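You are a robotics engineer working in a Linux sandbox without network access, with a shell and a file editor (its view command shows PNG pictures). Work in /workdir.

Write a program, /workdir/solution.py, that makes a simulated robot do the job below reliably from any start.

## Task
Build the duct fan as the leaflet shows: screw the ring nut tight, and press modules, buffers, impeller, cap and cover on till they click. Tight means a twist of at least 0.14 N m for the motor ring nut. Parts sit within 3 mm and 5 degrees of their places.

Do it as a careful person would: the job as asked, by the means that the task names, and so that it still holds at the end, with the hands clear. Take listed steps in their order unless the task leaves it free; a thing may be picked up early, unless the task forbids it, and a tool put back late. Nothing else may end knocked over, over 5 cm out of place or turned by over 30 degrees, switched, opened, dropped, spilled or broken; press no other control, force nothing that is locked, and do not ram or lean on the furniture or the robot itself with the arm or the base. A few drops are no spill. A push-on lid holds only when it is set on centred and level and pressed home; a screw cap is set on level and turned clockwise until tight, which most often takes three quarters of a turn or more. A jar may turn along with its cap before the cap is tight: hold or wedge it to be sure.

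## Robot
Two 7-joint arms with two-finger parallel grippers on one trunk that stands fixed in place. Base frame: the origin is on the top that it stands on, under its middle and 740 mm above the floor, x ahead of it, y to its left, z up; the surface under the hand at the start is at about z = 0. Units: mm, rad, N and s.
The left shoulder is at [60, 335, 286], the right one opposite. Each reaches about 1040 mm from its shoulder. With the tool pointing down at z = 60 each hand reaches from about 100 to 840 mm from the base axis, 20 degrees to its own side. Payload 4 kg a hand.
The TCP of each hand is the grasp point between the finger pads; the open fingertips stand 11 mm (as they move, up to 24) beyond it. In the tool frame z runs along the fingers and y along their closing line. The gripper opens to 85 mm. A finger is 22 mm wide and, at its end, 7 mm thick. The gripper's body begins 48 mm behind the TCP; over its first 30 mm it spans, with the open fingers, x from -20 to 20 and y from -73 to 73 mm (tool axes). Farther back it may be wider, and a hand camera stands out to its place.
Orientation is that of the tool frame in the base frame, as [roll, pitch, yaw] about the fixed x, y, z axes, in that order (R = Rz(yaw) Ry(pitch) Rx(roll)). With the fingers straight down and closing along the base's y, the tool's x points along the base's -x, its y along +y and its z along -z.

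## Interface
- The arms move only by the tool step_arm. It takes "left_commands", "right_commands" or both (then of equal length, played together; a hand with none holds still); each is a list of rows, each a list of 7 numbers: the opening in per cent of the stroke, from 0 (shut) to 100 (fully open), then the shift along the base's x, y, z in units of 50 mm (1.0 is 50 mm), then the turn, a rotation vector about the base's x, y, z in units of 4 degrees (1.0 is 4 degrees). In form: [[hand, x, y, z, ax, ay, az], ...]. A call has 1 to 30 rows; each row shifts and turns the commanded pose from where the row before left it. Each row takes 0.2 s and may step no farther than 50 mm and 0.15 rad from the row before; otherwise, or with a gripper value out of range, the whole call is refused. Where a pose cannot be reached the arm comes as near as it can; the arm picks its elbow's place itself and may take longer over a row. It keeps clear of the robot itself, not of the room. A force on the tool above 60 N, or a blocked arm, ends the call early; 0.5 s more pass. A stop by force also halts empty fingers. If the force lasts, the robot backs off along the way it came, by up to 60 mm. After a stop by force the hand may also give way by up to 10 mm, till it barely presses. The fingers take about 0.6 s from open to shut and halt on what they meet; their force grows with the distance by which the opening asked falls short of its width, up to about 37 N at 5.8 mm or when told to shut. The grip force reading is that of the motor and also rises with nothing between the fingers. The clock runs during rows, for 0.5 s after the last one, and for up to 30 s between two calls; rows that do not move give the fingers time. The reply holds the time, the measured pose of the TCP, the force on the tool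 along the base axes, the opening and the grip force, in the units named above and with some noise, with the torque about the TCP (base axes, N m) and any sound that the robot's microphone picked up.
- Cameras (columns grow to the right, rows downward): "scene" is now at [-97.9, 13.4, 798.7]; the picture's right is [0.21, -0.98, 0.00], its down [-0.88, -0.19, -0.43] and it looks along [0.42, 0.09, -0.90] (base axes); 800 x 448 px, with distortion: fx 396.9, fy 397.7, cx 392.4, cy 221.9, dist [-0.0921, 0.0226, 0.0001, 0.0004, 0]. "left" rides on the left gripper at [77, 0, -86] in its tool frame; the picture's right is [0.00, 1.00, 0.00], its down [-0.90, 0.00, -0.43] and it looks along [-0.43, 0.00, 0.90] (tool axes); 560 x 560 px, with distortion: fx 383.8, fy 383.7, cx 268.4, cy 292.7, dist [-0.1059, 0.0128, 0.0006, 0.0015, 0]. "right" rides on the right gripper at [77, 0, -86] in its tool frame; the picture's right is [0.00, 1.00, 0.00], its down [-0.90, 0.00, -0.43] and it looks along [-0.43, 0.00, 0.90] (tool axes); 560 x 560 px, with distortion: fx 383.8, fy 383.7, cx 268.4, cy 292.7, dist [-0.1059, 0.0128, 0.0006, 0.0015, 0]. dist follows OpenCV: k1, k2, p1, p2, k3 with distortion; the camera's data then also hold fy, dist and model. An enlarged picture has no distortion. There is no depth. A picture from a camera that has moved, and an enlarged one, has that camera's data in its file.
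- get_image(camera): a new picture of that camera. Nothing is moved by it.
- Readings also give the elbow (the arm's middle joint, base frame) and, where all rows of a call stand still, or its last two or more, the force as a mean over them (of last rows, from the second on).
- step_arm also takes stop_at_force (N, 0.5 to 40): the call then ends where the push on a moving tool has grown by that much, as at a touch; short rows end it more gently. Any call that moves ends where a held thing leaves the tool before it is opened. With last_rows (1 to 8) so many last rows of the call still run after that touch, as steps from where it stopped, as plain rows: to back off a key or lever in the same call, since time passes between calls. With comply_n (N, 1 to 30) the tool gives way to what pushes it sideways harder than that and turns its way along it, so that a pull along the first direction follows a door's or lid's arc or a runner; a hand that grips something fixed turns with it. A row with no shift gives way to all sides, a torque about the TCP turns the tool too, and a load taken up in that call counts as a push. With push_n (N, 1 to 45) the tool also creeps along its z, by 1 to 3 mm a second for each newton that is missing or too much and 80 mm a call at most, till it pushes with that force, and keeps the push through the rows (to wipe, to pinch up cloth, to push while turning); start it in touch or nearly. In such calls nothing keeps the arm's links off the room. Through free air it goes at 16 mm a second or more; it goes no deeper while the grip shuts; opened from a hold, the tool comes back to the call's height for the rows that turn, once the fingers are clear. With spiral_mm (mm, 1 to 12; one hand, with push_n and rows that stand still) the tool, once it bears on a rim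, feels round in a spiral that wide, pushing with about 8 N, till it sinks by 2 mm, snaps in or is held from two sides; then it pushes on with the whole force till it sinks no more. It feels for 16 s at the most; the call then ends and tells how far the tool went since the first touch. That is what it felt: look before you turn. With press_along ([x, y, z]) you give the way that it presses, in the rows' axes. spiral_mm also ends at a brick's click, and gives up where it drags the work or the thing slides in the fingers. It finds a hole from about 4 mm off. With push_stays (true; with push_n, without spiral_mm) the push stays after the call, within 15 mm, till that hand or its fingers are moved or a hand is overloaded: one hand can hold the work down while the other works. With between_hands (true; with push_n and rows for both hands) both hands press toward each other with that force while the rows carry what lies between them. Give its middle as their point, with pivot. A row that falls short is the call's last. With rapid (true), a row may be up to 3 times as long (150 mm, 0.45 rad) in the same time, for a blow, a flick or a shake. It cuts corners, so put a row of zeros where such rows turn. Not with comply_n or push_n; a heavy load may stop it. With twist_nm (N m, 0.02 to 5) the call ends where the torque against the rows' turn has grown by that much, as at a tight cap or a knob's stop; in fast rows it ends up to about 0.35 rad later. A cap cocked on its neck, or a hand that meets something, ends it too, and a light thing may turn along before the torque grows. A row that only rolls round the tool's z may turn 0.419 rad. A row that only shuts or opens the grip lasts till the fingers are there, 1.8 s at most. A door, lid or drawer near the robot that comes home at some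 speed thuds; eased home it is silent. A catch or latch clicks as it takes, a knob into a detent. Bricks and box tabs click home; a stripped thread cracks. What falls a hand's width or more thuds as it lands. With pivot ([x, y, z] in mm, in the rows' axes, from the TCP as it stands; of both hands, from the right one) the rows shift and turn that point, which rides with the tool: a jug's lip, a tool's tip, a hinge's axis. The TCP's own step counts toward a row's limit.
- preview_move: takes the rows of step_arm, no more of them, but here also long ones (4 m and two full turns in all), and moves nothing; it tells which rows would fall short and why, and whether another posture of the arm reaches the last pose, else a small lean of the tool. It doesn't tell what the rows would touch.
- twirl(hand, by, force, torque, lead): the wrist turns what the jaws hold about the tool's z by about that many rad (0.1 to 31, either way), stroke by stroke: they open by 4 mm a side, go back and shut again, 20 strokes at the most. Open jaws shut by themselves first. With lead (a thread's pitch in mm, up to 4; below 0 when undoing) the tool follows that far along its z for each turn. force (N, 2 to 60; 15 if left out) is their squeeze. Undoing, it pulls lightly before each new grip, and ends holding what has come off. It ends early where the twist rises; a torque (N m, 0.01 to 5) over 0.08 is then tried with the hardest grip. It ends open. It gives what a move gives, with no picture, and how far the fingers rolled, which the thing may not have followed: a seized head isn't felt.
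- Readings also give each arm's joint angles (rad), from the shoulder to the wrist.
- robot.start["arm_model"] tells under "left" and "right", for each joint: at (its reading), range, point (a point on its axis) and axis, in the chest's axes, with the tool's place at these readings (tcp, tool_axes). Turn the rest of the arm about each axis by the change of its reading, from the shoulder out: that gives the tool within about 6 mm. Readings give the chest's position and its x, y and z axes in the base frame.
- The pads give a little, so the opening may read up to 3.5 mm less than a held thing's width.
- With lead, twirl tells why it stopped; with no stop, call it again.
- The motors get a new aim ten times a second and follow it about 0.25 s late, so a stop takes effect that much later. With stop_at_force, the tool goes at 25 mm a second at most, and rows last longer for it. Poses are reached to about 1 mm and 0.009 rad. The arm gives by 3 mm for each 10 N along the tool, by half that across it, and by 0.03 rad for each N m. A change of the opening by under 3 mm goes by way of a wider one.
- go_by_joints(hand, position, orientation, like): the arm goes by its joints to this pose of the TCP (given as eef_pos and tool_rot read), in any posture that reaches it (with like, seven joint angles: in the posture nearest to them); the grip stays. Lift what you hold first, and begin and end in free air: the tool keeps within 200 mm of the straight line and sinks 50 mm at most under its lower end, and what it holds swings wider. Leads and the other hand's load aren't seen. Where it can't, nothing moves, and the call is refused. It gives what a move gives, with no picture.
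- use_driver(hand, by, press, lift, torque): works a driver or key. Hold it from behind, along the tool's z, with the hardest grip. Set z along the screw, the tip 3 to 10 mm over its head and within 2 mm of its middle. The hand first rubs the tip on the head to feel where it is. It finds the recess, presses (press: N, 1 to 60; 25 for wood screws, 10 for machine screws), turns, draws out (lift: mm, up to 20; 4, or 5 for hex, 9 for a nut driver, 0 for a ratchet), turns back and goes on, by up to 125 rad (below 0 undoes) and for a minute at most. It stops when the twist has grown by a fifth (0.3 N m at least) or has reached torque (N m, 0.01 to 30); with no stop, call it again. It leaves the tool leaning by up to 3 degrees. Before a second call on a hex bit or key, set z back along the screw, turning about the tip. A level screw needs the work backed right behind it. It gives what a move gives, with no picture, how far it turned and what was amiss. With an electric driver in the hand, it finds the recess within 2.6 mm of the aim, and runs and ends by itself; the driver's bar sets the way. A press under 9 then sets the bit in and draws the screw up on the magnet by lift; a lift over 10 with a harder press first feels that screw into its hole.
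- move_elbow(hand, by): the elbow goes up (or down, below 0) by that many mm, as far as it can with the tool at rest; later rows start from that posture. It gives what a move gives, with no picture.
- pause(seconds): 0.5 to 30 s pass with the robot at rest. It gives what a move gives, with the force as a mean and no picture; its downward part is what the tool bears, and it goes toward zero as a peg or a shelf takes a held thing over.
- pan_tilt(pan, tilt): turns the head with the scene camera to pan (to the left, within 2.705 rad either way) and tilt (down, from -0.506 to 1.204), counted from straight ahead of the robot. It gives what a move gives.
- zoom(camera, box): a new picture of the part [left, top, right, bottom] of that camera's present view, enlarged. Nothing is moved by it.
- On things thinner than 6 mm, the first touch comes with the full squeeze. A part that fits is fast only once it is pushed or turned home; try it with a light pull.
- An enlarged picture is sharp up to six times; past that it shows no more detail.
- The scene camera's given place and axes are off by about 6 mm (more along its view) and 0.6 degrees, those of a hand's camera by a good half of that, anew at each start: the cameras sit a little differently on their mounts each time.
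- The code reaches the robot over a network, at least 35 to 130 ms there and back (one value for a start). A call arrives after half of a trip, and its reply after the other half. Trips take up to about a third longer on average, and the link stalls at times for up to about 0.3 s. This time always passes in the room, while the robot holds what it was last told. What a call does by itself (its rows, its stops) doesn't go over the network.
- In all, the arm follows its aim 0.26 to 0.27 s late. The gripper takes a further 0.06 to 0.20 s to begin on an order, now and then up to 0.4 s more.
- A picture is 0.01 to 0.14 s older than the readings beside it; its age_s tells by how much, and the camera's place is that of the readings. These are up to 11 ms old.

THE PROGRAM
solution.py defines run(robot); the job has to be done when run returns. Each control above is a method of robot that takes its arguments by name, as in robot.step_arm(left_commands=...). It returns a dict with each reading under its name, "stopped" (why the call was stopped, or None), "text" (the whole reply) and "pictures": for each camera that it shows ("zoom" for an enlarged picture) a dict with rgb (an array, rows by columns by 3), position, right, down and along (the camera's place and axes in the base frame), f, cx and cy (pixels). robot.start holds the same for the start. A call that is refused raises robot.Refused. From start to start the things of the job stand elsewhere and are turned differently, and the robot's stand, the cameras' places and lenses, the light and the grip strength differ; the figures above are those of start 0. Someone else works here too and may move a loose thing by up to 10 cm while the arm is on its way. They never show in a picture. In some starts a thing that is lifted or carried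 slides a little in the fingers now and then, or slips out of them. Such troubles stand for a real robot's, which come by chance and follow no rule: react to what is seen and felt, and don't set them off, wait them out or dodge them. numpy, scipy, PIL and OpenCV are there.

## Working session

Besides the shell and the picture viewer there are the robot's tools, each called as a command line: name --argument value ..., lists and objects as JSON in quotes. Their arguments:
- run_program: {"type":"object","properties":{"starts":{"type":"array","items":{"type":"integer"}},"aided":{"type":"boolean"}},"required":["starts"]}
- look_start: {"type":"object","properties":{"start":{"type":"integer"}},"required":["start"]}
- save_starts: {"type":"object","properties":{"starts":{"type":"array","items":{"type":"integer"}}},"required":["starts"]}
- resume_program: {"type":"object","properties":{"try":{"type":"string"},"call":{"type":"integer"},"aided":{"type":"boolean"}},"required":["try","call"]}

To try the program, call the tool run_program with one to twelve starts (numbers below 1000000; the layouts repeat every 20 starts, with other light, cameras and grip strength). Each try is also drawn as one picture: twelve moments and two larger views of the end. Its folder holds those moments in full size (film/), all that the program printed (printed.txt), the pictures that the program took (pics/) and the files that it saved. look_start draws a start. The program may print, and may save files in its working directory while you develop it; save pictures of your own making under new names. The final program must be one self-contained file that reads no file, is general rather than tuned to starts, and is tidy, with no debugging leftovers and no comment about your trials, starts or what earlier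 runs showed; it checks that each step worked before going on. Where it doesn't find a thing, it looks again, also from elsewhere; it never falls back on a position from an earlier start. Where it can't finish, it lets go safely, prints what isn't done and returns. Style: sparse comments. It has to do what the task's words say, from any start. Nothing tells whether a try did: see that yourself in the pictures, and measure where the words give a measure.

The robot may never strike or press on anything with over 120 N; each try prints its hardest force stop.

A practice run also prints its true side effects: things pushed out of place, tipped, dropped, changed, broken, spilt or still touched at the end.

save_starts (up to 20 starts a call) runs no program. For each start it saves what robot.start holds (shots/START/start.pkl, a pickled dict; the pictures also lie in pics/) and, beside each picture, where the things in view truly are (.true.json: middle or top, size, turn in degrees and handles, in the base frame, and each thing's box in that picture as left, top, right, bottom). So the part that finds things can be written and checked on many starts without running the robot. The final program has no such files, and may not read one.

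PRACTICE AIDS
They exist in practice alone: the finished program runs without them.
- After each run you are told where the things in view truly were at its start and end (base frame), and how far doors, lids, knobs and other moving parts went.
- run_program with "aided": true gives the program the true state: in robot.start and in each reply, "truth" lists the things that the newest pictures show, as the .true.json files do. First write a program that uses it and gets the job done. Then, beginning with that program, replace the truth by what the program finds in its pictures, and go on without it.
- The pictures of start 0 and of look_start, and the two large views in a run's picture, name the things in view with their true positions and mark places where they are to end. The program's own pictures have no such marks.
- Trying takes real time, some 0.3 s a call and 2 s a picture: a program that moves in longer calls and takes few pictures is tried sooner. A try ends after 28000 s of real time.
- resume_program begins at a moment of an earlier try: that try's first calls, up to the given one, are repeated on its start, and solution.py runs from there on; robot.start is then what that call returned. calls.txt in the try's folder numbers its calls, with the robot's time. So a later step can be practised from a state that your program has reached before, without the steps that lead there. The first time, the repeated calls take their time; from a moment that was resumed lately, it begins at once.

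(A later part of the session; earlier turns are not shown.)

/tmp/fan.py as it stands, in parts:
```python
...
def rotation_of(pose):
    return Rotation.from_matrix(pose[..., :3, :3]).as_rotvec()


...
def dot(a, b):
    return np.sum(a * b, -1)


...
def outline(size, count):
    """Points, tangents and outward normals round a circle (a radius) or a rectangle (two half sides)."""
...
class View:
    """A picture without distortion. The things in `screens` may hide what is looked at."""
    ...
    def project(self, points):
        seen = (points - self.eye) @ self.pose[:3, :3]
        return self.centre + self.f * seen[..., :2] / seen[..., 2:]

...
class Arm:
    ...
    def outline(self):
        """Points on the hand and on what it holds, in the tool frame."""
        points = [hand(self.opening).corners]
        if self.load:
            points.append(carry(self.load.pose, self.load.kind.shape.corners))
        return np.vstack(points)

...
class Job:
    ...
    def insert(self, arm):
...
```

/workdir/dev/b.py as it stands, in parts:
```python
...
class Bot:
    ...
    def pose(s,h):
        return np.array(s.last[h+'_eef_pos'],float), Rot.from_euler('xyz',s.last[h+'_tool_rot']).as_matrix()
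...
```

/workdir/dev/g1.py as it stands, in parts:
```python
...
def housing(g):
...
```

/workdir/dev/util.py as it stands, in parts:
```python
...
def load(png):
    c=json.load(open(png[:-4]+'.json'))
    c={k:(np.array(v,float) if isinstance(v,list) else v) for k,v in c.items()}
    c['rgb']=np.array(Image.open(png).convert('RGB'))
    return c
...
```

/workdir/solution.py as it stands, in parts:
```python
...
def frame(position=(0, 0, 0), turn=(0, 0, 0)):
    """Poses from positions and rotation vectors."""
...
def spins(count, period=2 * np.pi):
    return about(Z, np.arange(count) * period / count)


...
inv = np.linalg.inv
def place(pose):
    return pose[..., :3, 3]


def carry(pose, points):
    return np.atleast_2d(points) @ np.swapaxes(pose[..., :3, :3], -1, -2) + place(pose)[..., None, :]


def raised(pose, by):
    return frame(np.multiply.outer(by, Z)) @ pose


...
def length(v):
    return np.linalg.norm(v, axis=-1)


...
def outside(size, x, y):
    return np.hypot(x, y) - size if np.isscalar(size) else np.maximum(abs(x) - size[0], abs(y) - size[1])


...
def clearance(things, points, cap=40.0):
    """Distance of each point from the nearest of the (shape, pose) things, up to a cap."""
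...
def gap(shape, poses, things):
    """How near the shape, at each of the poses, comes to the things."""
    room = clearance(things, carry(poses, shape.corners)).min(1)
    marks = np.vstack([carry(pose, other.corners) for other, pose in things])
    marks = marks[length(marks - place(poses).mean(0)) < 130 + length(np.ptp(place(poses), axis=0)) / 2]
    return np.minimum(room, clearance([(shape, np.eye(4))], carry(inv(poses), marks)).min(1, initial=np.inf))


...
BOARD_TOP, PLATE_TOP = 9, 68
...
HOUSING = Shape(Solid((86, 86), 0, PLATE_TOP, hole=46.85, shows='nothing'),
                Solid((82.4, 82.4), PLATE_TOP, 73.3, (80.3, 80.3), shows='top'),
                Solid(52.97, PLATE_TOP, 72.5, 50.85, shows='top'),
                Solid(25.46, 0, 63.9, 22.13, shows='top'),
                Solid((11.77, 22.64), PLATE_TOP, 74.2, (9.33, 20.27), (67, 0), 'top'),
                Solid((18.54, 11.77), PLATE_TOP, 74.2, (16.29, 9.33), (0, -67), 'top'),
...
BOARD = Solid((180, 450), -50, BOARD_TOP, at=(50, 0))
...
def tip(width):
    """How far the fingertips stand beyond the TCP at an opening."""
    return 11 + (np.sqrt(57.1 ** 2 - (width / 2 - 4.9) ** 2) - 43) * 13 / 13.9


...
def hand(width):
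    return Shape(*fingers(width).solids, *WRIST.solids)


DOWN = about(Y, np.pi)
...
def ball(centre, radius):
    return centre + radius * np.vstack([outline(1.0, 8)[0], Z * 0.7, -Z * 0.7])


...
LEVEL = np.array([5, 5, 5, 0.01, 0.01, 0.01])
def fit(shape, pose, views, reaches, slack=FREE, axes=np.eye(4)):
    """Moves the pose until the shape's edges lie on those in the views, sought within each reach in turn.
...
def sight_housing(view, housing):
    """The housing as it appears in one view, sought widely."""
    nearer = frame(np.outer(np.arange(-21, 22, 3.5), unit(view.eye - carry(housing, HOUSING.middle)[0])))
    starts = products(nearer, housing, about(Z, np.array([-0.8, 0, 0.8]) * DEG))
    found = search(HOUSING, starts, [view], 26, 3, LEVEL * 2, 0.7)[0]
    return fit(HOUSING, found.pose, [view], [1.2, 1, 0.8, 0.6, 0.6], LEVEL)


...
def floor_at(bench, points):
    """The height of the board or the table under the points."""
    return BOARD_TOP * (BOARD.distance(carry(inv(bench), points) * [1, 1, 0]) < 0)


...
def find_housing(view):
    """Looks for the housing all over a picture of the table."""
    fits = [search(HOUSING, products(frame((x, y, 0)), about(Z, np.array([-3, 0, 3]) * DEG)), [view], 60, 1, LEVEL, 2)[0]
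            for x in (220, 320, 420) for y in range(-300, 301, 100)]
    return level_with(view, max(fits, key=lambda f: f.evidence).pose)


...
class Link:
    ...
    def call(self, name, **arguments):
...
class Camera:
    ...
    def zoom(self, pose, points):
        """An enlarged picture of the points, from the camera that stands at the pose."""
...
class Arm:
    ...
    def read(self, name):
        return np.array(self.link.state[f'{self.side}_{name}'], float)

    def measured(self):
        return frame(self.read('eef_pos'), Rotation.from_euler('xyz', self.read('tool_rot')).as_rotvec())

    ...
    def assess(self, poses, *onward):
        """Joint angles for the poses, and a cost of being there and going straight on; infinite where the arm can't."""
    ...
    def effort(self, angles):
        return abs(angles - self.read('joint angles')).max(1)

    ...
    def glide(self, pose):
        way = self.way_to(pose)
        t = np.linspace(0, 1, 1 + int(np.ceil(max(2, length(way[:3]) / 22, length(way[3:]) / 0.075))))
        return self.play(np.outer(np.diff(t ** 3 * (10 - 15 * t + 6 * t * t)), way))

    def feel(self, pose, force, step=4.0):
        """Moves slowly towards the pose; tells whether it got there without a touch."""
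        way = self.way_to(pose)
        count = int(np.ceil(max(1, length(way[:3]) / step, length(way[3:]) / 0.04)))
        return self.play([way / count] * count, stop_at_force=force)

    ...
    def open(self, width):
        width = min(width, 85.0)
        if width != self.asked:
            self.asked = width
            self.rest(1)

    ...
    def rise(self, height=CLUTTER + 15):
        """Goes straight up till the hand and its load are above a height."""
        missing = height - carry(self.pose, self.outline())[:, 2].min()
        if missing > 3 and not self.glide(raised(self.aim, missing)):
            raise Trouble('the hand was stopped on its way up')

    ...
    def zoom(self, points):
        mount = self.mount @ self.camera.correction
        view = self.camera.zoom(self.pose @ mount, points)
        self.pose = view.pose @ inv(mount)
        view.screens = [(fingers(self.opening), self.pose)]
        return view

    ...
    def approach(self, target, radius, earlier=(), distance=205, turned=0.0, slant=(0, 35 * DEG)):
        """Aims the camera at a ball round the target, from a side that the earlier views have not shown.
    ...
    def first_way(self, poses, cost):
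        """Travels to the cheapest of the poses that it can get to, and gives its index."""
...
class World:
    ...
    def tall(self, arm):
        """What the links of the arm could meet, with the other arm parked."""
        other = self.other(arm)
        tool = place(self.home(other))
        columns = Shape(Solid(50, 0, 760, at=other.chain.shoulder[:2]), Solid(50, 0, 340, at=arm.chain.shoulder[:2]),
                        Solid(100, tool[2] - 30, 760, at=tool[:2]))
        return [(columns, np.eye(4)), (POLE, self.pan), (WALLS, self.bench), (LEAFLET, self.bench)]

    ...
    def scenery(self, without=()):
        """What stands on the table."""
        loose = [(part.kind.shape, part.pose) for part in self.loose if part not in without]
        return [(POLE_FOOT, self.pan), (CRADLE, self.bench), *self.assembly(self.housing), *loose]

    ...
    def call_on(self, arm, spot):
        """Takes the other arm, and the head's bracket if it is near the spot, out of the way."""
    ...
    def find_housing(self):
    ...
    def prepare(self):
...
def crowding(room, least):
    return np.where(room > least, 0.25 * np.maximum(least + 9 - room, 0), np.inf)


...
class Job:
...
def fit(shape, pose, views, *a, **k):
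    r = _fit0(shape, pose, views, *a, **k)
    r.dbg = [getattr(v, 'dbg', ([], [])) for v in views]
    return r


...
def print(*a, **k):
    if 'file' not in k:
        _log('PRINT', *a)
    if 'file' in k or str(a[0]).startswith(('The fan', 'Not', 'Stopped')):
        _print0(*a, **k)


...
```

```bash
cd /workdir; cat > dev/exp_touch.py <<'E'


def run(robot):
    np.set_printoptions(precision=1, suppress=True, linewidth=200)
    job = Job(robot)
    w = job.world
    w.prepare()
    for arm in w.arms:
        out = []
        w.call_on(arm, place(w.bench))
        arm.open(0)
        x, y = np.meshgrid(np.arange(150, 560, 25), place(w.bench)[1] + np.arange(-550, 551, 25))
        spots = np.c_[x.ravel(), y.ravel(), 0 * x.ravel()].astype(float)
        spots = spots[abs(outside(BOARD.size, *(carry(inv(w.bench), spots)[:, :2] - BOARD.at).T)) > 25]
        spots[:, 2] = floor_at(w.bench, spots)
        spots = spots[clearance(w.tall(arm) + w.scenery(), spots + 8 * Z, 100.) > 40]
        reach = length((spots - arm.chain.shoulder)[:, :2])
        for far in 220, 350, 480, 620, 750:
            s = spots[np.argmin(abs(reach - far))]
            poses = frame(s + tip(0) * Z) @ spins(12) @ DOWN
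            angles, cost = arm.assess(raised(poses, 120), poses)
            cost += crowding(gap(hand(0), poses, w.tall(arm) + w.scenery()), 5) + 0.3 * arm.effort(angles)
            try:
                goal = poses[arm.first_way(raised(poses, 120), cost)]
            except Blocked:
                continue
            arm.glide(raised(goal, 8))
            arm.feel(raised(goal, -8), 3, 0.7)
            zs = []
            for k in range(3):
                arm.link.call('pause', seconds=0.5)
                zs.append((arm.read('eef_pos')[2] - place(goal)[2], arm.read('force')[2]))
            z, f = np.mean(zs, 0)
            out.append(f'{far}:{z:.1f}/{f:.1f}')
            arm.rise()
        print(arm.side, 'hz', place(arm.housing) - place(w.bench), 'corr', place(arm.camera.correction), *out)
E
cat src/[a-z]_*.py dev/exp_touch.py > solution.py; python3 -m pyflakes solution.py
```

```text
python3.13: No module named pyflakes
```

run_program --starts '[47,41,3,8]' --aided true

```text
start 47: the program ran to its end; ended at 160 s after 80 calls; force stops 0; side effects: none; picture: runs/025_start47/film.png
truly, at the start (base frame, mm): fan motor middle [575.0, -241.0, 44.0], turned -155.0 degrees; air guide ring middle [477.0, 344.0, 28.0], turned 18.0 degrees; motor ring nut middle [181.0, 231.0, 12.0], turned 117.0 degrees; timer module middle [394.0, -238.0, 21.0], turned 156.0 degrees; humidity module middle [527.0, 68.0, 21.0], turned -140.0 degrees; terminal block middle [198.0, -360.0, 9.0], turned 16.0 degrees; rubber buffer middle [262.0, -105.0, 17.0], turned 126.0 degrees; rubber buffer middle [344.0, -313.0, 17.0], turned 167.0 degrees; rubber buffer middle [255.0, -335.0, 8.0], turned 13.0 degrees; rubber buffer middle [463.0, -44.0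, 17.0], turned 45.0 degrees; fan impeller middle [178.0, -144.0, 18.0], turned 85.0 degrees; shaft cap middle [475.0, 182.0, 17.0], turned 82.0 degrees; fan grille cover middle [255.0, 440.0, 45.0], turned -80.0 degrees; fan housing middle [325.0, 125.0, 44.0], turned -90.0 degrees; duct fan work board middle [375.0, 125.0, 34.0], turned -90.0 degrees; duct fan leaflet middle [675.0, 110.0, 133.0], turned -91.0 degrees
truly, at the end (base frame, mm): fan motor middle [575.0, -241.0, 44.0], turned -155.0 degrees; air guide ring middle [477.0, 344.0, 28.0], turned 18.0 degrees; motor ring nut middle [181.0, 231.0, 12.0], turned 117.0 degrees; timer module middle [394.0, -238.0, 21.0], turned 156.0 degrees; humidity module middle [527.0, 68.0, 21.0], turned -140.0 degrees; terminal block middle [198.0, -360.0, 9.0], turned 16.0 degrees; rubber buffer middle [262.0, -105.0, 17.0], turned 126.0 degrees; rubber buffer middle [344.0, -313.0, 17.0], turned 167.0 degrees; rubber buffer middle [255.0, -335.0, 8.0], turned 13.0 degrees; rubber buffer middle [463.0, -44.0, 17.0], turned 45.0 degrees; fan impeller middle [178.0, -144.0, 18.0], turned 85.0 degrees; shaft cap middle [475.0, 182.0, 17.0], turned 82.0 degrees; fan grille cover middle [255.0, 440.0, 45.0], turned -80.0 degrees; duct fan work board middle [375.0, 125.0, 34.0], turned -90.0 degrees; fan housing middle [325.0, 125.0, 44.0], turned -90.0 degrees; duct fan leaflet middle [675.0, 110.0, 133.0], turned -91.0 degrees
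left hz [ 0.4  0.1 -1.2] corr [ 2.1 -2.2  2.2] 350:-0.1/0.3 480:-0.3/0.4 620:0.1/0.1
right hz [-0.4 -0.1  1.1] corr [-1.9  2.1  0.9] 350:-0.1/0.7 480:-0.2/-0.1 620:0.0/0.4

start 41: the program ran to its end; ended at 176 s after 83 calls; force stops 0; side effects: none; picture: runs/025_start41/film.png
truly, at the start (base frame, mm): fan motor middle [521.0, 110.0, 49.0], turned -58.0 degrees; air guide ring middle [491.0, -9.0, 28.0], turned -91.0 degrees; motor ring nut middle [260.0, -140.0, 16.0], turned -90.0 degrees; timer module middle [174.0, -234.0, 9.0], turned -3.0 degrees; humidity module middle [427.0, -303.0, 21.0], turned 135.0 degrees; terminal block middle [388.0, -396.0, 21.0], turned -179.0 degrees; rubber buffer middle [267.0, -200.0, 17.0], turned -168.0 degrees; rubber buffer middle [177.0, -300.0, 8.0], turned 68.0 degrees; rubber buffer middle [566.0, -375.0, 8.0], turned 66.0 degrees; fan impeller middle [483.0, -209.0, 21.0], turned -63.0 degrees; shaft cap middle [412.0, -124.0, 17.0], turned 174.0 degrees; fan grille cover middle [412.0, 367.0, 45.0], turned 170.0 degrees; fan housing middle [325.0, 25.0, 44.0], turned -90.0 degrees; duct fan work board middle [375.0, 25.0, 34.0], turned -90.0 degrees; duct fan leaflet middle [680.0, 52.0, 133.0], turned -91.0 degrees
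truly, at the end (base frame, mm): fan motor middle [521.0, 110.0, 49.0], turned -58.0 degrees; air guide ring middle [491.0, -9.0, 28.0], turned -91.0 degrees; motor ring nut middle [260.0, -140.0, 16.0], turned -90.0 degrees; timer module middle [174.0, -234.0, 9.0], turned -3.0 degrees; rubber buffer middle [267.0, -200.0, 17.0], turned -168.0 degrees; rubber buffer middle [177.0, -300.0, 8.0], turned 68.0 degrees; fan impeller middle [483.0, -209.0, 21.0], turned -63.0 degrees; shaft cap middle [412.0, -124.0, 17.0], turned 174.0 degrees; fan grille cover middle [412.0, 367.0, 45.0], turned 170.0 degrees; fan housing middle [325.0, 25.0, 44.0], turned -90.0 degrees; duct fan work board middle [375.0, 25.0, 34.0], turned -90.0 degrees; duct fan leaflet middle [680.0, 52.0, 133.0], turned -91.0 degrees
left hz [ 0.2  0.2 -0.5] corr [-3.5  2.2 -0.7] 350:0.1/-0.3 480:0.0/0.4 620:-0.1/0.2
right hz [-0.2 -0.2 -1.1] corr [-1.8  0.2 -1.1] 350:-0.1/-0.6 480:-0.1/0.6 620:0.0/-0.2

start 3: the program ran to its end; ended at 122 s after 59 calls; force stops 0; side effects: none; picture: runs/025_start3/film.png
truly, at the start (base frame, mm): fan motor middle [518.0, -161.0, 49.0], turned -93.0 degrees; air guide ring middle [428.0, 383.0, 28.0], turned 88.0 degrees; motor ring nut middle [98.0, 205.0, 7.0], turned 59.0 degrees; timer module middle [117.0, -4.0, 12.0], turned -29.0 degrees; humidity module middle [180.0, 233.0, 16.0], turned -92.0 degrees; terminal block middle [348.0, -236.0, 17.0], turned -141.0 degrees; rubber buffer middle [91.0, -62.0, 8.0], turned -156.0 degrees; rubber buffer middle [362.0, -161.0, 17.0], turned 78.0 degrees; rubber buffer middle [255.0, -173.0, 17.0], turned 152.0 degrees; rubber buffer middle [292.0, -2.0, 17.0], turned 170.0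 degrees; fan impeller middle [445.0, 65.0, 21.0], turned -4.0 degrees; shaft cap middle [500.0, 223.0, 17.0], turned -149.0 degrees; fan grille cover middle [219.0, 502.0, 45.0], turned -121.0 degrees; fan housing middle [325.0, 225.0, 44.0], turned -90.0 degrees; duct fan work board middle [375.0, 225.0, 34.0], turned -90.0 degrees; duct fan leaflet middle [678.0, 239.0, 133.0], turned -91.0 degrees
truly, at the end (base frame, mm): fan motor middle [518.0, -161.0, 49.0], turned -93.0 degrees; air guide ring middle [428.0, 383.0, 28.0], turned 88.0 degrees; motor ring nut middle [98.0, 205.0, 7.0], turned 59.0 degrees; timer module middle [117.0, -4.0, 12.0], turned -29.0 degrees; humidity module middle [180.0, 233.0, 16.0], turned -92.0 degrees; terminal block middle [348.0, -236.0, 17.0], turned -141.0 degrees; rubber buffer middle [91.0, -62.0, 8.0], turned -156.0 degrees; rubber buffer middle [362.0, -161.0, 17.0], turned 78.0 degrees; rubber buffer middle [255.0, -173.0, 17.0], turned 151.0 degrees; rubber buffer middle [292.0, -2.0, 17.0], turned 170.0 degrees; fan impeller middle [445.0, 65.0, 21.0], turned -4.0 degrees; shaft cap middle [500.0, 223.0, 17.0], turned -149.0 degrees; fan grille cover middle [219.0, 502.0, 45.0], turned -121.0 degrees; fan housing middle [325.0, 225.0, 44.0], turned -90.0 degrees; duct fan work board middle [375.0, 225.0, 34.0], turned -90.0 degrees; duct fan leaflet middle [678.0, 239.0, 133.0], turned -91.0 degrees
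left hz [ 0.2 -0.3 -1.5] corr [ 0.9 -0.   2.2] 350:-0.3/0.9
right hz [-0.2  0.3 -0.6] corr [-0.3  1.7 -2.6] 350:-0.1/-0.1 480:-0.1/-0.3

start 8: the program ran to its end; ended at 130 s after 65 calls; force stops 0; side effects: none; picture: runs/025_start8/film.png
truly, at the start (base frame, mm): fan motor middle [473.0, 219.0, 49.0], turned -64.0 degrees; air guide ring middle [490.0, 315.0, 28.0], turned -179.0 degrees; motor ring nut middle [284.0, 261.0, 16.0], turned 107.0 degrees; timer module middle [173.0, 157.0, 16.0], turned 99.0 degrees; humidity module middle [276.0, -255.0, 21.0], turned -52.0 degrees; terminal block middle [226.0, -285.0, 21.0], turned -112.0 degrees; rubber buffer middle [208.0, -139.0, 17.0], turned -88.0 degrees; rubber buffer middle [80.0, -97.0, 8.0], turned -179.0 degrees; rubber buffer middle [184.0, -158.0, 8.0], turned -90.0 degrees; rubber buffer middle [494.0, -296.0, 17.0], turned -105.0 degrees; fan impeller middle [489.0, -183.0, 21.0], turned -92.0 degrees; shaft cap middle [141.0, 86.0, 8.0], turned 41.0 degrees; fan grille cover middle [236.0, 443.0, 45.0], turned 30.0 degrees; fan housing middle [325.0, 125.0, 44.0], turned -90.0 degrees; duct fan work board middle [375.0, 125.0, 34.0], turned -90.0 degrees; duct fan leaflet middle [676.0, 123.0, 133.0], turned -91.0 degrees
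truly, at the end (base frame, mm): fan motor middle [473.0, 219.0, 49.0], turned -64.0 degrees; air guide ring middle [490.0, 315.0, 28.0], turned -179.0 degrees; motor ring nut middle [284.0, 261.0, 16.0], turned 107.0 degrees; timer module middle [173.0, 157.0, 16.0], turned 99.0 degrees; humidity module middle [276.0, -255.0, 21.0], turned -52.0 degrees; terminal block middle [226.0, -285.0, 21.0], turned -112.0 degrees; rubber buffer middle [208.0, -139.0, 17.0], turned -88.0 degrees; rubber buffer middle [80.0, -97.0, 8.0], turned -179.0 degrees; rubber buffer middle [184.0, -158.0, 8.0], turned -90.0 degrees; rubber buffer middle [494.0, -296.0, 17.0], turned -105.0 degrees; fan impeller middle [489.0, -183.0, 21.0], turned -92.0 degrees; shaft cap middle [141.0, 86.0, 8.0], turned 41.0 degrees; fan grille cover middle [236.0, 443.0, 45.0], turned 30.0 degrees; fan housing middle [325.0, 125.0, 44.0], turned -90.0 degrees; duct fan work board middle [375.0, 125.0, 34.0], turned -90.0 degrees; duct fan leaflet middle [676.0, 123.0, 133.0], turned -91.0 degrees
left hz [-0.2 -0.  -1.6] corr [ 3.3  3.9 -3.3] 350:-0.1/-0.4 480:-0.2/0.1
right hz [0.2 0.  2.1] corr [ 2.4  4.4 -1.6] 350:-0.2/0.5 480:0.1/0.1
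```

```bash
cd /workdir; cat dev/an_cal.py; cat dev/an_cal2.py; ls -la sightings.pkl dev/*.pkl 2>/dev/null; ls runs/025_start8/pics | head -30; cat runs/025_start8/pics/$(ls runs/025_start8/pics | grep zoom | grep json | sed -n 4p); cat start0/pics/000_left.json
```

```text
import sys; sys.path.insert(0,'/workdir/dev')
from lib import *
import re
def zooms(run):
    calls=[l.split() for l in open(run+'/calls.txt') if l.strip()[0].isdigit()]
    zf=sorted(glob.glob(run+'/pics/*zoom.png')); z=[int(c[0]) for c in calls if c[-1]=='zoom']
    return dict(zip(z,zf))
def raw(f):
    j=json.load(open(f[:-3]+'json')); return View(np.array(Image.open(f).convert('RGB')),camera_pose(j),j['f'],(j['cx'],j['cy']))
def cal_views(run):
    zs=zooms(run); out={}; cur=None
    for l in open(run+'/log.txt'):
        if '] CALIBRATE' in l: cur=[]
        m=re.match(r'\[ *(\d+).*zoom \{.camera.: .(left|right)',l)
        if m and cur is not None: cur.append(zs[int(m[1])])
        m=re.search(r'calibrated (\w+) \[(.*?)\]',l)
        if m: out[m[1]]=(cur,np.array(m[2].split(),float)); cur=None
        if 'SURVEY' in l: break
    return out
if __name__=='__main__':
  res={}
  for run in sys.argv[1:]:
    for side,(files,h) in cal_views(run).items():
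        housing=frame(np.round(h/25)*25)
        S=[]
        for f in files:
            v=raw(f); found=sight_housing(v,housing)
            if found.support>0.45: S.append((v,found.pose,found.support))
        res[run,side]=(housing,[(v.pose,v.f,v.centre,p,s) for v,p,s in S])
        print(run,side,len(S),[round(s,2) for *_,s in S],flush=True)
  pickle.dump(res,open('/workdir/dev/sightings.pkl','wb'))
import sys; sys.path.insert(0,'/workdir/dev')
from lib import *
res=pickle.load(open('/workdir/dev/sightings.pkl','rb'))
marks = np.vstack([outline(80.0, 8)[0], 0 * Z]) + 72 * Z
def cal(S,housing,zs,tilt=1e-3,fs=1e-6,ys=1e3):
    def unk(x): return frame(x[:3], x[3:6]/1000), housing@frame(x[6:9], np.r_[x[10:12],x[9]]/1000)
    def mis(x,full=True):
        c,pose=unk(x)
        e=[(v.project(carry(v.pose@inv(v.pose@c)@pose,marks))-v.centre)*(1+x[12]/1000)+v.centre-v.project(carry(ap,marks)) for v,ap in S]
        return np.r_[np.ravel(e),x[:6]/15,x[8]/zs,x[10:12]/tilt,x[12]/fs] if full else np.array(e)
    x=least_squares(mis,np.zeros(13),loss='soft_l1').x
    return x,np.sqrt((mis(x,False)**2).mean())
for (run,side),(h,S) in res.items():
    S=[(View(np.zeros((2,2,3),np.uint8),p,f,c),ap) for p,f,c,ap,s in S]
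    x,r=cal(S,h,1.5); x0,r0=cal(S,h,0.01); x1,r1=cal(S,h,15,30); x2,r2=cal(S,h,0.01,1e-3,50)
    print(f'{run[5:]:12}{side[0]} z {x[8]:5.2f} yaw {x[9]/17.45:5.2f} cz {x[2]:5.1f} rms {r:.2f} | z=0: cz {x0[2]:5.1f} rms {r0:.2f} | tilt free: z {x1[8]:5.2f} tilt {x1[10:12]/17.45} rms {r1:.2f} | f free {x2[12]/10:5.2f}% cz {x2[2]:5.1f} rms {r2:.2f}')
-rw-r--r-- 1 agent agent      511 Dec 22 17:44 dev/cal16.pkl
-rw-r--r-- 1 agent agent      511 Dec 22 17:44 dev/cal16b.pkl
-rw-r--r-- 1 agent agent    10794 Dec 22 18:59 dev/cals.pkl
-rw-r--r-- 1 agent agent 31745116 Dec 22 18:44 dev/fits.pkl
-rw-r--r-- 1 agent agent    31307 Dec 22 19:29 dev/fits_m1.pkl
-rw-r--r-- 1 agent agent    30974 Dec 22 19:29 dev/fits_m2.pkl
-rw-r--r-- 1 agent agent      309 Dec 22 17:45 dev/mount16.pkl
-rw-r--r-- 1 agent agent    54178 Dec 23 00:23 dev/sightings.pkl
000_left.json
000_left.png
000_right.json
000_right.png
000_scene.json
000_scene.png
002_scene.json
002_scene.png
003_zoom.json
003_zoom.png
004_zoom.json
004_zoom.png
008_zoom.json
008_zoom.png
011_zoom.json
011_zoom.png
013_zoom.json
013_zoom.png
016_zoom.json
016_zoom.png
020_zoom.json
020_zoom.png
023_zoom.json
023_zoom.png
026_zoom.json
026_zoom.png
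028_zoom.json
028_zoom.png
032_scene.json
032_scene.png
{"position": [428.2, 56.9, 370.8], "right": [-0.9396, 0.001, 0.3423], "down": [0.1484, 0.9022, 0.4049], "along": [-0.3084, 0.4313, -0.8479], "f": 784.2, "cx": 309.6, "cy": 505.2, "age_s": 0.095}{"position": [360.8, 142.7, 408.3], "right": [0.001, 1.0, -0.0004], "down": [0.9019, -0.0007, 0.4318], "along": [0.4318, -0.0008, -0.9019], "f": 383.8, "cx": 268.4, "cy": 292.7, "fy": 383.7, "dist": [-0.1059, 0.0128, 0.0006, 0.0015, 0], "model": "radial", "age_s": 0.035}
```

```bash
cd /workdir; export OMP_NUM_THREADS=1; cat > dev/an_cal3.py <<'E'
import sys; sys.path.insert(0,'/workdir/dev')
from lib import *
res=pickle.load(open('/workdir/dev/sightings.pkl','rb'))
marks = np.vstack([outline(80.0, 8)[0], 0 * Z]) + 72 * Z
names=['x','y','z','yaw','tx','ty','f','cx','cy','k1','asp','bx','by']
def cal(S,housing,free):
    idx=[names.index(n) for n in free]
    def mis(p,full=True):
        g=np.zeros(len(names)); g[idx]=p[6:]; g=dict(zip(names,g))
        c=frame(p[:3],p[3:6]/1000); pose=housing@frame((g['x'],g['y'],g['z']),np.array([g['tx'],g['ty'],g['yaw']])/1000)
        e=[]
        for v,ap in S:
            cam=v.pose@c
            cam=frame(place(cam),np.array([g['bx'],g['by'],0])/1000)@frame(-place(cam))@cam
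            s=carry(inv(cam)@pose,marks); u=s[:,:2]/s[:,2:]
            u=u*(1+g['k1']/1000*dot(u,u))[:,None]*(1+g['f']/1000)*[1,1+g['asp']/1000]+np.array([g['cx'],g['cy']])/1000
            e.append(u*v.f+v.centre-v.project(carry(ap,marks)))
        return np.r_[np.ravel(e),p[:6]/15,p[6:]/100] if full else np.array(e)
    p=least_squares(mis,np.zeros(6+len(idx))).x
    return p,np.sqrt((mis(p,False)**2).mean())
sets=[[],['z'],['f'],['cx','cy'],['k1'],['asp'],['f','k1'],['f','cx','cy','k1'],['bx','by'],['z','f'],['z','tx','ty']]
R=[]
for (run,side),(h,S) in res.items():
    S=[(View(np.zeros((2,2,3),np.uint8),p,f,c),ap) for p,f,c,ap,s in S]
    o=[cal(S,h,['x','y','yaw']+s) for s in sets]
    R.append([r for p,r in o])
    print(f'{run[5:]:12}{side[0]}',np.array(R[-1]),'xy yaw z',o[1][0][6:],flush=True)
print(sets); print(np.mean(R,0))
E
timeout 550 python3 dev/an_cal3.py
```

```text
024_start47 l [0.56 0.36 0.55 0.53 0.53 0.55 0.52 0.52 0.38 0.32 0.34] xy yaw z [-0.07  0.43 -2.03 -1.36]
024_start47 r [0.71 0.43 0.7  0.7  0.71 0.71 0.7  0.7  0.5  0.43 0.37] xy yaw z [-0.82  0.06 -6.88  2.27]
024_start41 l [0.12 0.12 0.12 0.11 0.12 0.12 0.12 0.11 0.12 0.11 0.09] xy yaw z [-0.24  0.07 -0.21 -0.33]
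024_start41 r [0.34 0.3  0.28 0.33 0.33 0.33 0.27 0.27 0.16 0.26 0.28] xy yaw z [-0.69 -0.29 -0.76 -0.59]
020_start0  l [0.25 0.22 0.25 0.23 0.25 0.25 0.25 0.21 0.22 0.22 0.19] xy yaw z [ 0.77 -0.05  0.18 -0.4 ]
020_start0  r [0.25 0.23 0.25 0.24 0.26 0.25 0.25 0.22 0.17 0.23 0.21] xy yaw z [ 0.07 -0.39 -3.15  0.63]
020_start1  l [0.19 0.09 0.18 0.16 0.18 0.13 0.18 0.15 0.12 0.09 0.08] xy yaw z [-0.48 -0.03 -1.81 -1.33]
020_start1  r [0.18 0.16 0.18 0.17 0.17 0.18 0.17 0.16 0.15 0.15 0.15] xy yaw z [ 0.34  0.15 -0.54 -0.36]
020_start15 l [0.36 0.24 0.36 0.33 0.36 0.31 0.36 0.33 0.21 0.2  0.2 ] xy yaw z [ 0.07 -0.28  0.67 -2.05]
020_start15 r [0.24 0.24 0.24 0.23 0.24 0.23 0.24 0.23 0.21 0.24 0.22] xy yaw z [ 0.5  -0.91  2.18 -0.1 ]
020_start2  l [0.14 0.14 0.12 0.12 0.13 0.13 0.11 0.1  0.11 0.12 0.12] xy yaw z [ 0.59  0.1   3.33 -0.3 ]
020_start2  r [0.32 0.21 0.32 0.32 0.32 0.32 0.32 0.31 0.22 0.21 0.18] xy yaw z [ 0.01 -0.22  4.31 -0.87]
020_start3  l [0.81 0.23 0.81 0.81 0.81 0.81 0.81 0.81 0.73 0.23 0.22] xy yaw z [ 0.61 -0.51  0.69 -1.5 ]
020_start3  r [0.33 0.2  0.32 0.25 0.33 0.33 0.3  0.24 0.2  0.19 0.18] xy yaw z [ 0.29  0.2  -1.09 -1.36]
020_start5  l [0.44 0.17 0.44 0.42 0.42 0.44 0.42 0.42 0.38 0.16 0.14] xy yaw z [-0.29  0.61 -0.96 -1.39]
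020_start5  r [0.33 0.26 0.33 0.32 0.33 0.32 0.33 0.32 0.24 0.25 0.25] xy yaw z [ 0.07  0.03 -7.06  1.77]
020_start7  l [0.35 0.22 0.34 0.33 0.35 0.35 0.34 0.32 0.3  0.22 0.2 ] xy yaw z [-0.3  -0.42 -0.74 -0.99]
020_start7  r [0.29 0.22 0.27 0.27 0.27 0.27 0.25 0.25 0.23 0.22 0.22] xy yaw z [-0.61 -0.12  1.9   1.24]
020_start8  l [0.45 0.16 0.45 0.44 0.45 0.45 0.44 0.44 0.4  0.14 0.13] xy yaw z [-0.17 -0.07  2.21 -1.48]
020_start8  r [0.49 0.44 0.39 0.49 0.49 0.47 0.39 0.38 0.27 0.38 0.43] xy yaw z [0.52 0.18 5.76 1.68]
019_start16 l [0.22 0.1  0.21 0.21 0.21 0.22 0.21 0.21 0.18 0.09 0.09] xy yaw z [-0.48 -0.2   5.28 -1.  ]
019_start16 r [0.19 0.18 0.19 0.14 0.17 0.18 0.17 0.13 0.17 0.18 0.18] xy yaw z [-0.21  0.41 -3.28  0.67]
018_start10 l [0.16 0.13 0.16 0.15 0.15 0.15 0.15 0.15 0.08 0.13 0.11] xy yaw z [-0.43  0.22 -3.07  0.34]
018_start10 r [0.25 0.19 0.24 0.23 0.24 0.24 0.24 0.23 0.21 0.18 0.16] xy yaw z [-0.88 -0.07 -4.42  0.75]
018_start12 l [0.29 0.27 0.27 0.28 0.28 0.27 0.27 0.25 0.24 0.26 0.24] xy yaw z [-0.92  0.75 -1.49 -0.6 ]
018_start12 r [0.35 0.33 0.35 0.3  0.35 0.35 0.35 0.3  0.23 0.33 0.3 ] xy yaw z [-0.2   0.1  -0.76  0.28]
018_start16 l [0.3  0.09 0.29 0.29 0.29 0.3  0.29 0.29 0.23 0.09 0.08] xy yaw z [-0.48 -0.23 -1.72 -1.52]
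018_start16 r [0.14 0.13 0.13 0.12 0.12 0.14 0.12 0.11 0.13 0.12 0.13] xy yaw z [-0.24  0.49 -0.71  0.46]
018_start9  l [0.45 0.26 0.45 0.44 0.44 0.43 0.44 0.43 0.22 0.26 0.22] xy yaw z [ 0.02 -0.67 -0.08 -1.81]
018_start9  r [0.23 0.23 0.23 0.22 0.23 0.23 0.23 0.22 0.17 0.23 0.19] xy yaw z [ 0.38 -0.07  1.54  0.19]
[[], ['z'], ['f'], ['cx', 'cy'], ['k1'], ['asp'], ['f', 'k1'], ['f', 'cx', 'cy', 'k1'], ['bx', 'by'], ['z', 'f'], ['z', 'tx', 'ty']]
[0.33 0.22 0.31 0.31 0.32 0.32 0.31 0.29 0.24 0.21 0.2 ]
```

```bash
cd /workdir; cat > dev/exp_lag.py <<'E'


def run(robot):
    import pickle
    np.set_printoptions(precision=2, suppress=True, linewidth=200)
    job = Job(robot)
    w = job.world
    w.find_housing()
    out = []
    for arm in w.arms[::-1]:
        plate = place(w.housing) + PLATE_TOP * Z
        w.call_on(arm, plate)
        views = []
        for distance, slant in 3 * [(420, (0, 0.3)), (330, (0.3, 0.6)), (400, (0.4, 0.7)), (210, (0, 0.6))]:
            arm.approach(plate, distance / 3.8, views[-3:], distance, 1.2, slant)
            rec = []
            for k in range(2):
                v = arm.zoom(ball(plate, 110))
                age = arm.link.state['pictures']['zoom'].get('age_s')
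                f = sight_housing(v, w.housing) if k == 0 else fit(HOUSING, f.pose, [v], [2, 1.5, 1.2, 1, 0.8, 0.6, 0.6], LEVEL)
                rec.append((v.pose, v.f, v.centre, f.pose, f.support, age, arm.measured(), arm.aim, arm.read('joint angles'), cv2.imencode('.jpg', v.rgb, [cv2.IMWRITE_JPEG_QUALITY, 95])[1]))
            views.append(v)
            out.append((arm.side, rec))
    pickle.dump((w.housing, out), open('lag.pkl', 'wb'))
E
cat src/[a-z]_*.py dev/exp_lag.py > solution.py
```

```text
(no output)
```

run_program --starts '[47,8]' --aided true

```text
start 47: the program ran to its end; ended at 148 s after 80 calls; force stops 0; side effects: none; picture: runs/026_start47/film.png
truly, at the start (base frame, mm): fan motor middle [575.0, -241.0, 44.0], turned -155.0 degrees; air guide ring middle [477.0, 344.0, 28.0], turned 18.0 degrees; motor ring nut middle [181.0, 231.0, 12.0], turned 117.0 degrees; timer module middle [394.0, -238.0, 21.0], turned 156.0 degrees; humidity module middle [527.0, 68.0, 21.0], turned -140.0 degrees; terminal block middle [198.0, -360.0, 9.0], turned 16.0 degrees; rubber buffer middle [262.0, -105.0, 17.0], turned 126.0 degrees; rubber buffer middle [344.0, -313.0, 17.0], turned 167.0 degrees; rubber buffer middle [255.0, -335.0, 8.0], turned 13.0 degrees; rubber buffer middle [463.0, -44.0, 17.0], turned 45.0 degrees; fan impeller middle [178.0, -144.0, 18.0], turned 85.0 degrees; shaft cap middle [475.0, 182.0, 17.0], turned 82.0 degrees; fan grille cover middle [255.0, 440.0, 45.0], turned -80.0 degrees; fan housing middle [325.0, 125.0, 44.0], turned -90.0 degrees; duct fan work board middle [375.0, 125.0, 34.0], turned -90.0 degrees; duct fan leaflet middle [675.0, 110.0, 133.0], turned -91.0 degrees
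truly, at the end (base frame, mm): fan motor middle [575.0, -241.0, 44.0], turned -155.0 degrees; air guide ring middle [477.0, 344.0, 28.0], turned 18.0 degrees; motor ring nut middle [181.0, 231.0, 12.0], turned 117.0 degrees; timer module middle [394.0, -238.0, 21.0], turned 156.0 degrees; humidity module middle [527.0, 68.0, 21.0], turned -140.0 degrees; terminal block middle [198.0, -360.0, 9.0], turned 16.0 degrees; rubber buffer middle [262.0, -105.0, 17.0], turned 126.0 degrees; rubber buffer middle [344.0, -313.0, 17.0], turned 167.0 degrees; rubber buffer middle [255.0, -335.0, 8.0], turned 13.0 degrees; rubber buffer middle [463.0, -44.0, 17.0], turned 45.0 degrees; fan impeller middle [178.0, -144.0, 18.0], turned 85.0 degrees; shaft cap middle [475.0, 182.0, 17.0], turned 82.0 degrees; fan grille cover middle [255.0, 440.0, 45.0], turned -80.0 degrees; fan housing middle [325.0, 125.0, 44.0], turned -90.0 degrees; duct fan work board middle [375.0, 125.0, 34.0], turned -90.0 degrees; duct fan leaflet middle [675.0, 110.0, 133.0], turned -91.0 degrees

start 8: the program ran to its end; ended at 142 s after 78 calls; force stops 0; side effects: none; picture: runs/026_start8/film.png
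truly, at the start (base frame, mm): fan motor middle [473.0, 219.0, 49.0], turned -64.0 degrees; air guide ring middle [490.0, 315.0, 28.0], turned -179.0 degrees; motor ring nut middle [284.0, 261.0, 16.0], turned 107.0 degrees; timer module middle [173.0, 157.0, 16.0], turned 99.0 degrees; humidity module middle [276.0, -255.0, 21.0], turned -52.0 degrees; terminal block middle [226.0, -285.0, 21.0], turned -112.0 degrees; rubber buffer middle [208.0, -139.0, 17.0], turned -88.0 degrees; rubber buffer middle [80.0, -97.0, 8.0], turned -179.0 degrees; rubber buffer middle [184.0, -158.0, 8.0], turned -90.0 degrees; rubber buffer middle [494.0, -296.0, 17.0], turned -105.0 degrees; fan impeller middle [489.0, -183.0, 21.0], turned -92.0 degrees; shaft cap middle [141.0, 86.0, 8.0], turned 41.0 degrees; fan grille cover middle [236.0, 443.0, 45.0], turned 30.0 degrees; fan housing middle [325.0, 125.0, 44.0], turned -90.0 degrees; duct fan work board middle [375.0, 125.0, 34.0], turned -90.0 degrees; duct fan leaflet middle [676.0, 123.0, 133.0], turned -91.0 degrees
truly, at the end (base frame, mm): fan motor middle [473.0, 219.0, 49.0], turned -64.0 degrees; air guide ring middle [490.0, 315.0, 28.0], turned -179.0 degrees; motor ring nut middle [284.0, 261.0, 16.0], turned 107.0 degrees; timer module middle [173.0, 157.0, 16.0], turned 99.0 degrees; humidity module middle [276.0, -255.0, 21.0], turned -52.0 degrees; terminal block middle [226.0, -285.0, 21.0], turned -112.0 degrees; rubber buffer middle [208.0, -139.0, 17.0], turned -88.0 degrees; rubber buffer middle [80.0, -97.0, 8.0], turned -179.0 degrees; rubber buffer middle [184.0, -158.0, 8.0], turned -90.0 degrees; rubber buffer middle [494.0, -296.0, 17.0], turned -105.0 degrees; fan impeller middle [489.0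, -183.0, 21.0], turned -92.0 degrees; shaft cap middle [141.0, 86.0, 8.0], turned 41.0 degrees; fan grille cover middle [236.0, 443.0, 45.0], turned 30.0 degrees; fan housing middle [325.0, 125.0, 44.0], turned -90.0 degrees; duct fan work board middle [375.0, 125.0, 34.0], turned -90.0 degrees; duct fan leaflet middle [676.0, 123.0, 133.0], turned -91.0 degrees
```

```bash
cd /workdir; export OMP_NUM_THREADS=1; cat > /tmp/t2.py <<'E'
import sys; sys.path.insert(0,'/workdir/dev')
from lib import *
for run in sorted(glob.glob('runs/026*')):
    h,out=pickle.load(open(run+'/lag.pkl','rb'))
    for side,(a,b) in out:
        ma,mb=[carry(r[3],72*Z)[0] for r in (a,b)]
        print(side[0],a[5],f'{a[4]:.2f}','cam moved',place(b[0])-place(a[0]),rotation_of(b[0]@inv(a[0]))*1000,'apparent',ma,'diff',mb-ma, 'yaw',round(rotation_of(a[3])[2]*1000,1))
E
python3 /tmp/t2.py
```

```text
r 0.051 0.54 cam moved [-0.1 -0.1  0.1] [ 0.45 -0.05  0.11] apparent [321.13 127.19  72.63] diff [ 0.06 -0.08  0.12] yaw 3.5
r 0.042 0.49 cam moved [-0.1 -0.1  0.2] [ 0.4  -0.19  0.25] apparent [325.65 127.36  72.85] diff [-0.07  0.01 -0.05] yaw 3.3
r 0.025 0.57 cam moved [ 0.   0.4 -0.1] [-0.7  -0.35  1.35] apparent [327.25 125.64  72.09] diff [0.02 0.05 0.03] yaw 0.6
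r 0.045 0.51 cam moved [ 0.2 -0.2  0.1] [ 0.44  0.63 -0.47] apparent [325.97 126.82  73.52] diff [-0.06 -0.05  0.03] yaw 5.9
r 0.03 0.56 cam moved [ 0.   0.2 -0.2] [-0.48  0.05  0.43] apparent [324.14 123.27  73.06] diff [-0.05 -0.02  0.06] yaw 3.5
r 0.049 0.54 cam moved [-0.2  0.6 -0.1] [-0.27  0.05  8.73] apparent [326.82 124.23  72.51] diff [-0.17 -0.07  0.04] yaw 3.5
r 0.038 0.57 cam moved [ 0.   0.2 -0.2] [-0.35  0.44  0.16] apparent [327.29 125.38  72.13] diff [-0.02  0.03  0.02] yaw 0.8
r 0.053 0.58 cam moved [-0.2 -0.8  0.3] [0.34 0.5  8.32] apparent [323.54 127.68  72.  ] diff [0.09 0.13 0.13] yaw 2.3
r 0.034 0.56 cam moved [ 0.   0.2 -0.3] [-0.85  0.33  0.58] apparent [324.08 128.64  73.56] diff [ 0.02  0.   -0.03] yaw 3.4
r 0.03 0.50 cam moved [-0.1 -0.2  0.2] [ 0.89 -0.03  0.33] apparent [325.9  127.68  72.73] diff [ 0.02  0.02 -0.03] yaw 3.0
r 0.036 0.57 cam moved [ 0.1  0.3 -0.1] [-0.21 -0.09  0.92] apparent [326.85 125.39  72.17] diff [0.   0.2  0.07] yaw 0.3
r 0.045 0.55 cam moved [ 0.1 -0.1  0.1] [ 0.26  0.21 -0.79] apparent [322.53 126.94  72.4 ] diff [-0.04  0.06  0.04] yaw 2.9
l 0.044 0.60 cam moved [ 0.1 -0.5 -0.2] [ 2.47 -2.84 -0.16] apparent [327.8  129.06  72.22] diff [0.33 0.03 0.01] yaw 2.1
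l 0.051 0.67 cam moved [ 0.   0.1 -0.1] [ 0.55 -0.24 -0.47] apparent [328.32 123.22  73.6 ] diff [ 0.   -0.33 -0.04] yaw 1.2
l 0.037 0.68 cam moved [ 0.1 -0.1 -0.2] [ 0.23  0.3  -0.92] apparent [323.39 128.8   73.12] diff [-0.02  0.07  0.02] yaw 1.4
l 0.054 0.66 cam moved [0.1 0.1 0. ] [-0.18  0.25  0.12] apparent [322.44 123.85  74.25] diff [-0.02 -0.   -0.02] yaw 3.9
l 0.038 0.62 cam moved [ 0.2 -0.3 -0.1] [ 0.49  0.44 -1.04] apparent [324.1  121.78  73.47] diff [ 0.05 -0.02  0.  ] yaw 2.7
l 0.024 0.27 cam moved [ 0.2  0.1 -0.1] [-0.12  0.08  0.51] apparent [324.79 130.86  69.46] diff [ 0.04 -0.23  0.01] yaw 4.6
l 0.029 0.65 cam moved [ 0.  -0.2  0. ] [0.4  0.19 0.89] apparent [326.77 128.48  74.06] diff [-0.05 -0.    0.02] yaw 3.9
l 0.025 0.62 cam moved [-0.2 -0.2  0.3] [-0.01 -0.71 -1.36] apparent [323.77 126.8   74.54] diff [ 0.02 -0.03  0.06] yaw 3.3
l 0.037 0.62 cam moved [ 0.   0.  -0.2] [ 0.46  0.55 -0.23] apparent [324.2  121.77  73.48] diff [-0.05  0.03  0.03] yaw 3.2
l 0.047 0.27 cam moved [0.1 0.  0. ] [-0.36 -0.02  0.55] apparent [325.25 131.22  68.83] diff [-0.02 -0.24  0.08] yaw 2.3
l 0.027 0.64 cam moved [ 0.1 -0.2 -0.1] [0.86 0.34 1.05] apparent [326.75 128.68  73.83] diff [ 0.03 -0.1   0.05] yaw 4.5
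l 0.054 0.62 cam moved [ 0.   0.  -0.2] [ 0.11 -0.77 -1.24] apparent [323.59 126.37  74.85] diff [ 0.06  0.06 -0.19] yaw 2.7
r 0.096 0.62 cam moved [ 0.3 -0.1 -0.3] [-0.35  1.21 -0.04] apparent [321.49 125.96  69.06] diff [ 0.03 -0.06  0.19] yaw 4.4
r 0.118 0.57 cam moved [-0.1 -0.2  0.3] [ 0.33 -0.36  0.44] apparent [325.36 128.11  68.48] diff [ 0.01 -0.02  0.01] yaw 4.4
r 0.104 0.67 cam moved [ 0.   0.4 -0.3] [-0.81 -0.12  1.6 ] apparent [327.88 128.46  68.86] diff [0.19 0.11 0.15] yaw 1.2
r 0.089 0.67 cam moved [ 0.3 -0.1 -0.1] [ 0.74  0.15 -1.18] apparent [323.89 126.32  68.62] diff [ 0.14 -0.06  0.02] yaw 4.3
r 0.111 0.62 cam moved [ 0.1  0.1 -0.2] [-0.36  0.11 -0.49] apparent [321.32 125.99  69.29] diff [ 0.08 -0.11 -0.14] yaw 4.0
r 0.09 0.57 cam moved [-0.1  0.   0.2] [ 0.18 -0.24  0.16] apparent [325.32 128.16  68.47] diff [-0.07 -0.02  0.06] yaw 4.1
r 0.12 0.68 cam moved [-0.1  0.3 -0.5] [-0.78  0.48  1.3 ] apparent [327.83 128.55  69.17] diff [-0.2   0.18  0.13] yaw 1.4
r 0.102 0.67 cam moved [ 0.3 -0.1  0.5] [ 1.35  0.77 -1.33] apparent [323.99 126.26  68.83] diff [ 0.03  0.03 -0.13] yaw 4.5
r 0.117 0.63 cam moved [ 0.1  0.2 -0.3] [-0.8   0.54 -0.34] apparent [321.44 125.67  69.01] diff [-0.11  0.07  0.01] yaw 3.6
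r 0.092 0.57 cam moved [ 0.  -0.1  0.1] [-0.   -0.03  0.38] apparent [325.15 128.38  68.39] diff [ 0.09 -0.02  0.04] yaw 4.0
r 0.112 0.67 cam moved [ 0.1  0.2 -0.1] [-0.67 -0.44  1.56] apparent [327.78 128.42  69.16] diff [ 0.04  0.15 -0.17] yaw 1.3
r 0.107 0.66 cam moved [ 0.2 -0.3  0.3] [ 0.8   0.13 -1.07] apparent [324.17 126.14  68.37] diff [0.02 0.02 0.19] yaw 4.4
l 0.096 0.52 cam moved [0.1 0.3 0.1] [-1.35 -0.32  1.75] apparent [327.25 129.55  65.73] diff [-0.2   0.08 -0.15] yaw 1.4
l 0.116 0.62 cam moved [ 0.2  0.3 -0.2] [0.06 0.1  0.65] apparent [329.42 122.3   66.71] diff [-0.17  0.32 -0.25] yaw -1.4
l 0.107 0.57 cam moved [ 0.  -0.1 -0.1] [ 0.    0.21 -0.37] apparent [319.31 125.22  65.63] diff [-0.   -0.08  0.05] yaw -1.7
l 0.095 0.59 cam moved [-0.3 -0.9  0.1] [-0.77 -0.16 -8.34] apparent [324.97 131.38  69.35] diff [ 0.09 -0.26 -0.21] yaw 2.4
l 0.117 0.54 cam moved [ 0.1 -0.1 -0.2] [ 0.29  0.51 -0.24] apparent [326.14 128.15  65.13] diff [0.12 0.05 0.04] yaw -1.4
l 0.089 0.59 cam moved [ 0.2 -0.1  0. ] [-0.27  0.58  1.09] apparent [331.19 124.97  67.96] diff [-0.01  0.02  0.06] yaw 2.2
l 0.112 0.57 cam moved [ 0.1  0.  -0.1] [ 0.41  0.03 -1.24] apparent [319.43 125.4   65.79] diff [ 0.03  0.06 -0.05] yaw -1.9
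l 0.12 0.59 cam moved [-0.3  0.7  0.1] [-0.49  0.07  0.32] apparent [325.49 130.79  69.27] diff [-0.34  0.64 -0.01] yaw 1.4
l 0.106 0.54 cam moved [ 0.1 -0.2 -0.3] [ 0.51  0.96 -0.13] apparent [326.07 128.24  64.61] diff [0.25 0.01 0.28] yaw -1.5
l 0.098 0.60 cam moved [ 0.2 -0.2  0.2] [-0.65  0.34  1.07] apparent [330.79 125.14  67.99] diff [ 0.24 -0.05 -0.02] yaw 2.0
l 0.098 0.58 cam moved [ 0.2 -0.1  0. ] [ 0.73 -0.8  -3.05] apparent [319.33 125.57  65.75] diff [ 0.13 -0.09  0.06] yaw -1.3
l 0.106 0.60 cam moved [ 0.5  0.  -0.2] [-0.61  0.09  1.11] apparent [325.42 130.64  69.34] diff [-0.33  0.52 -0.16] yaw 1.4
```

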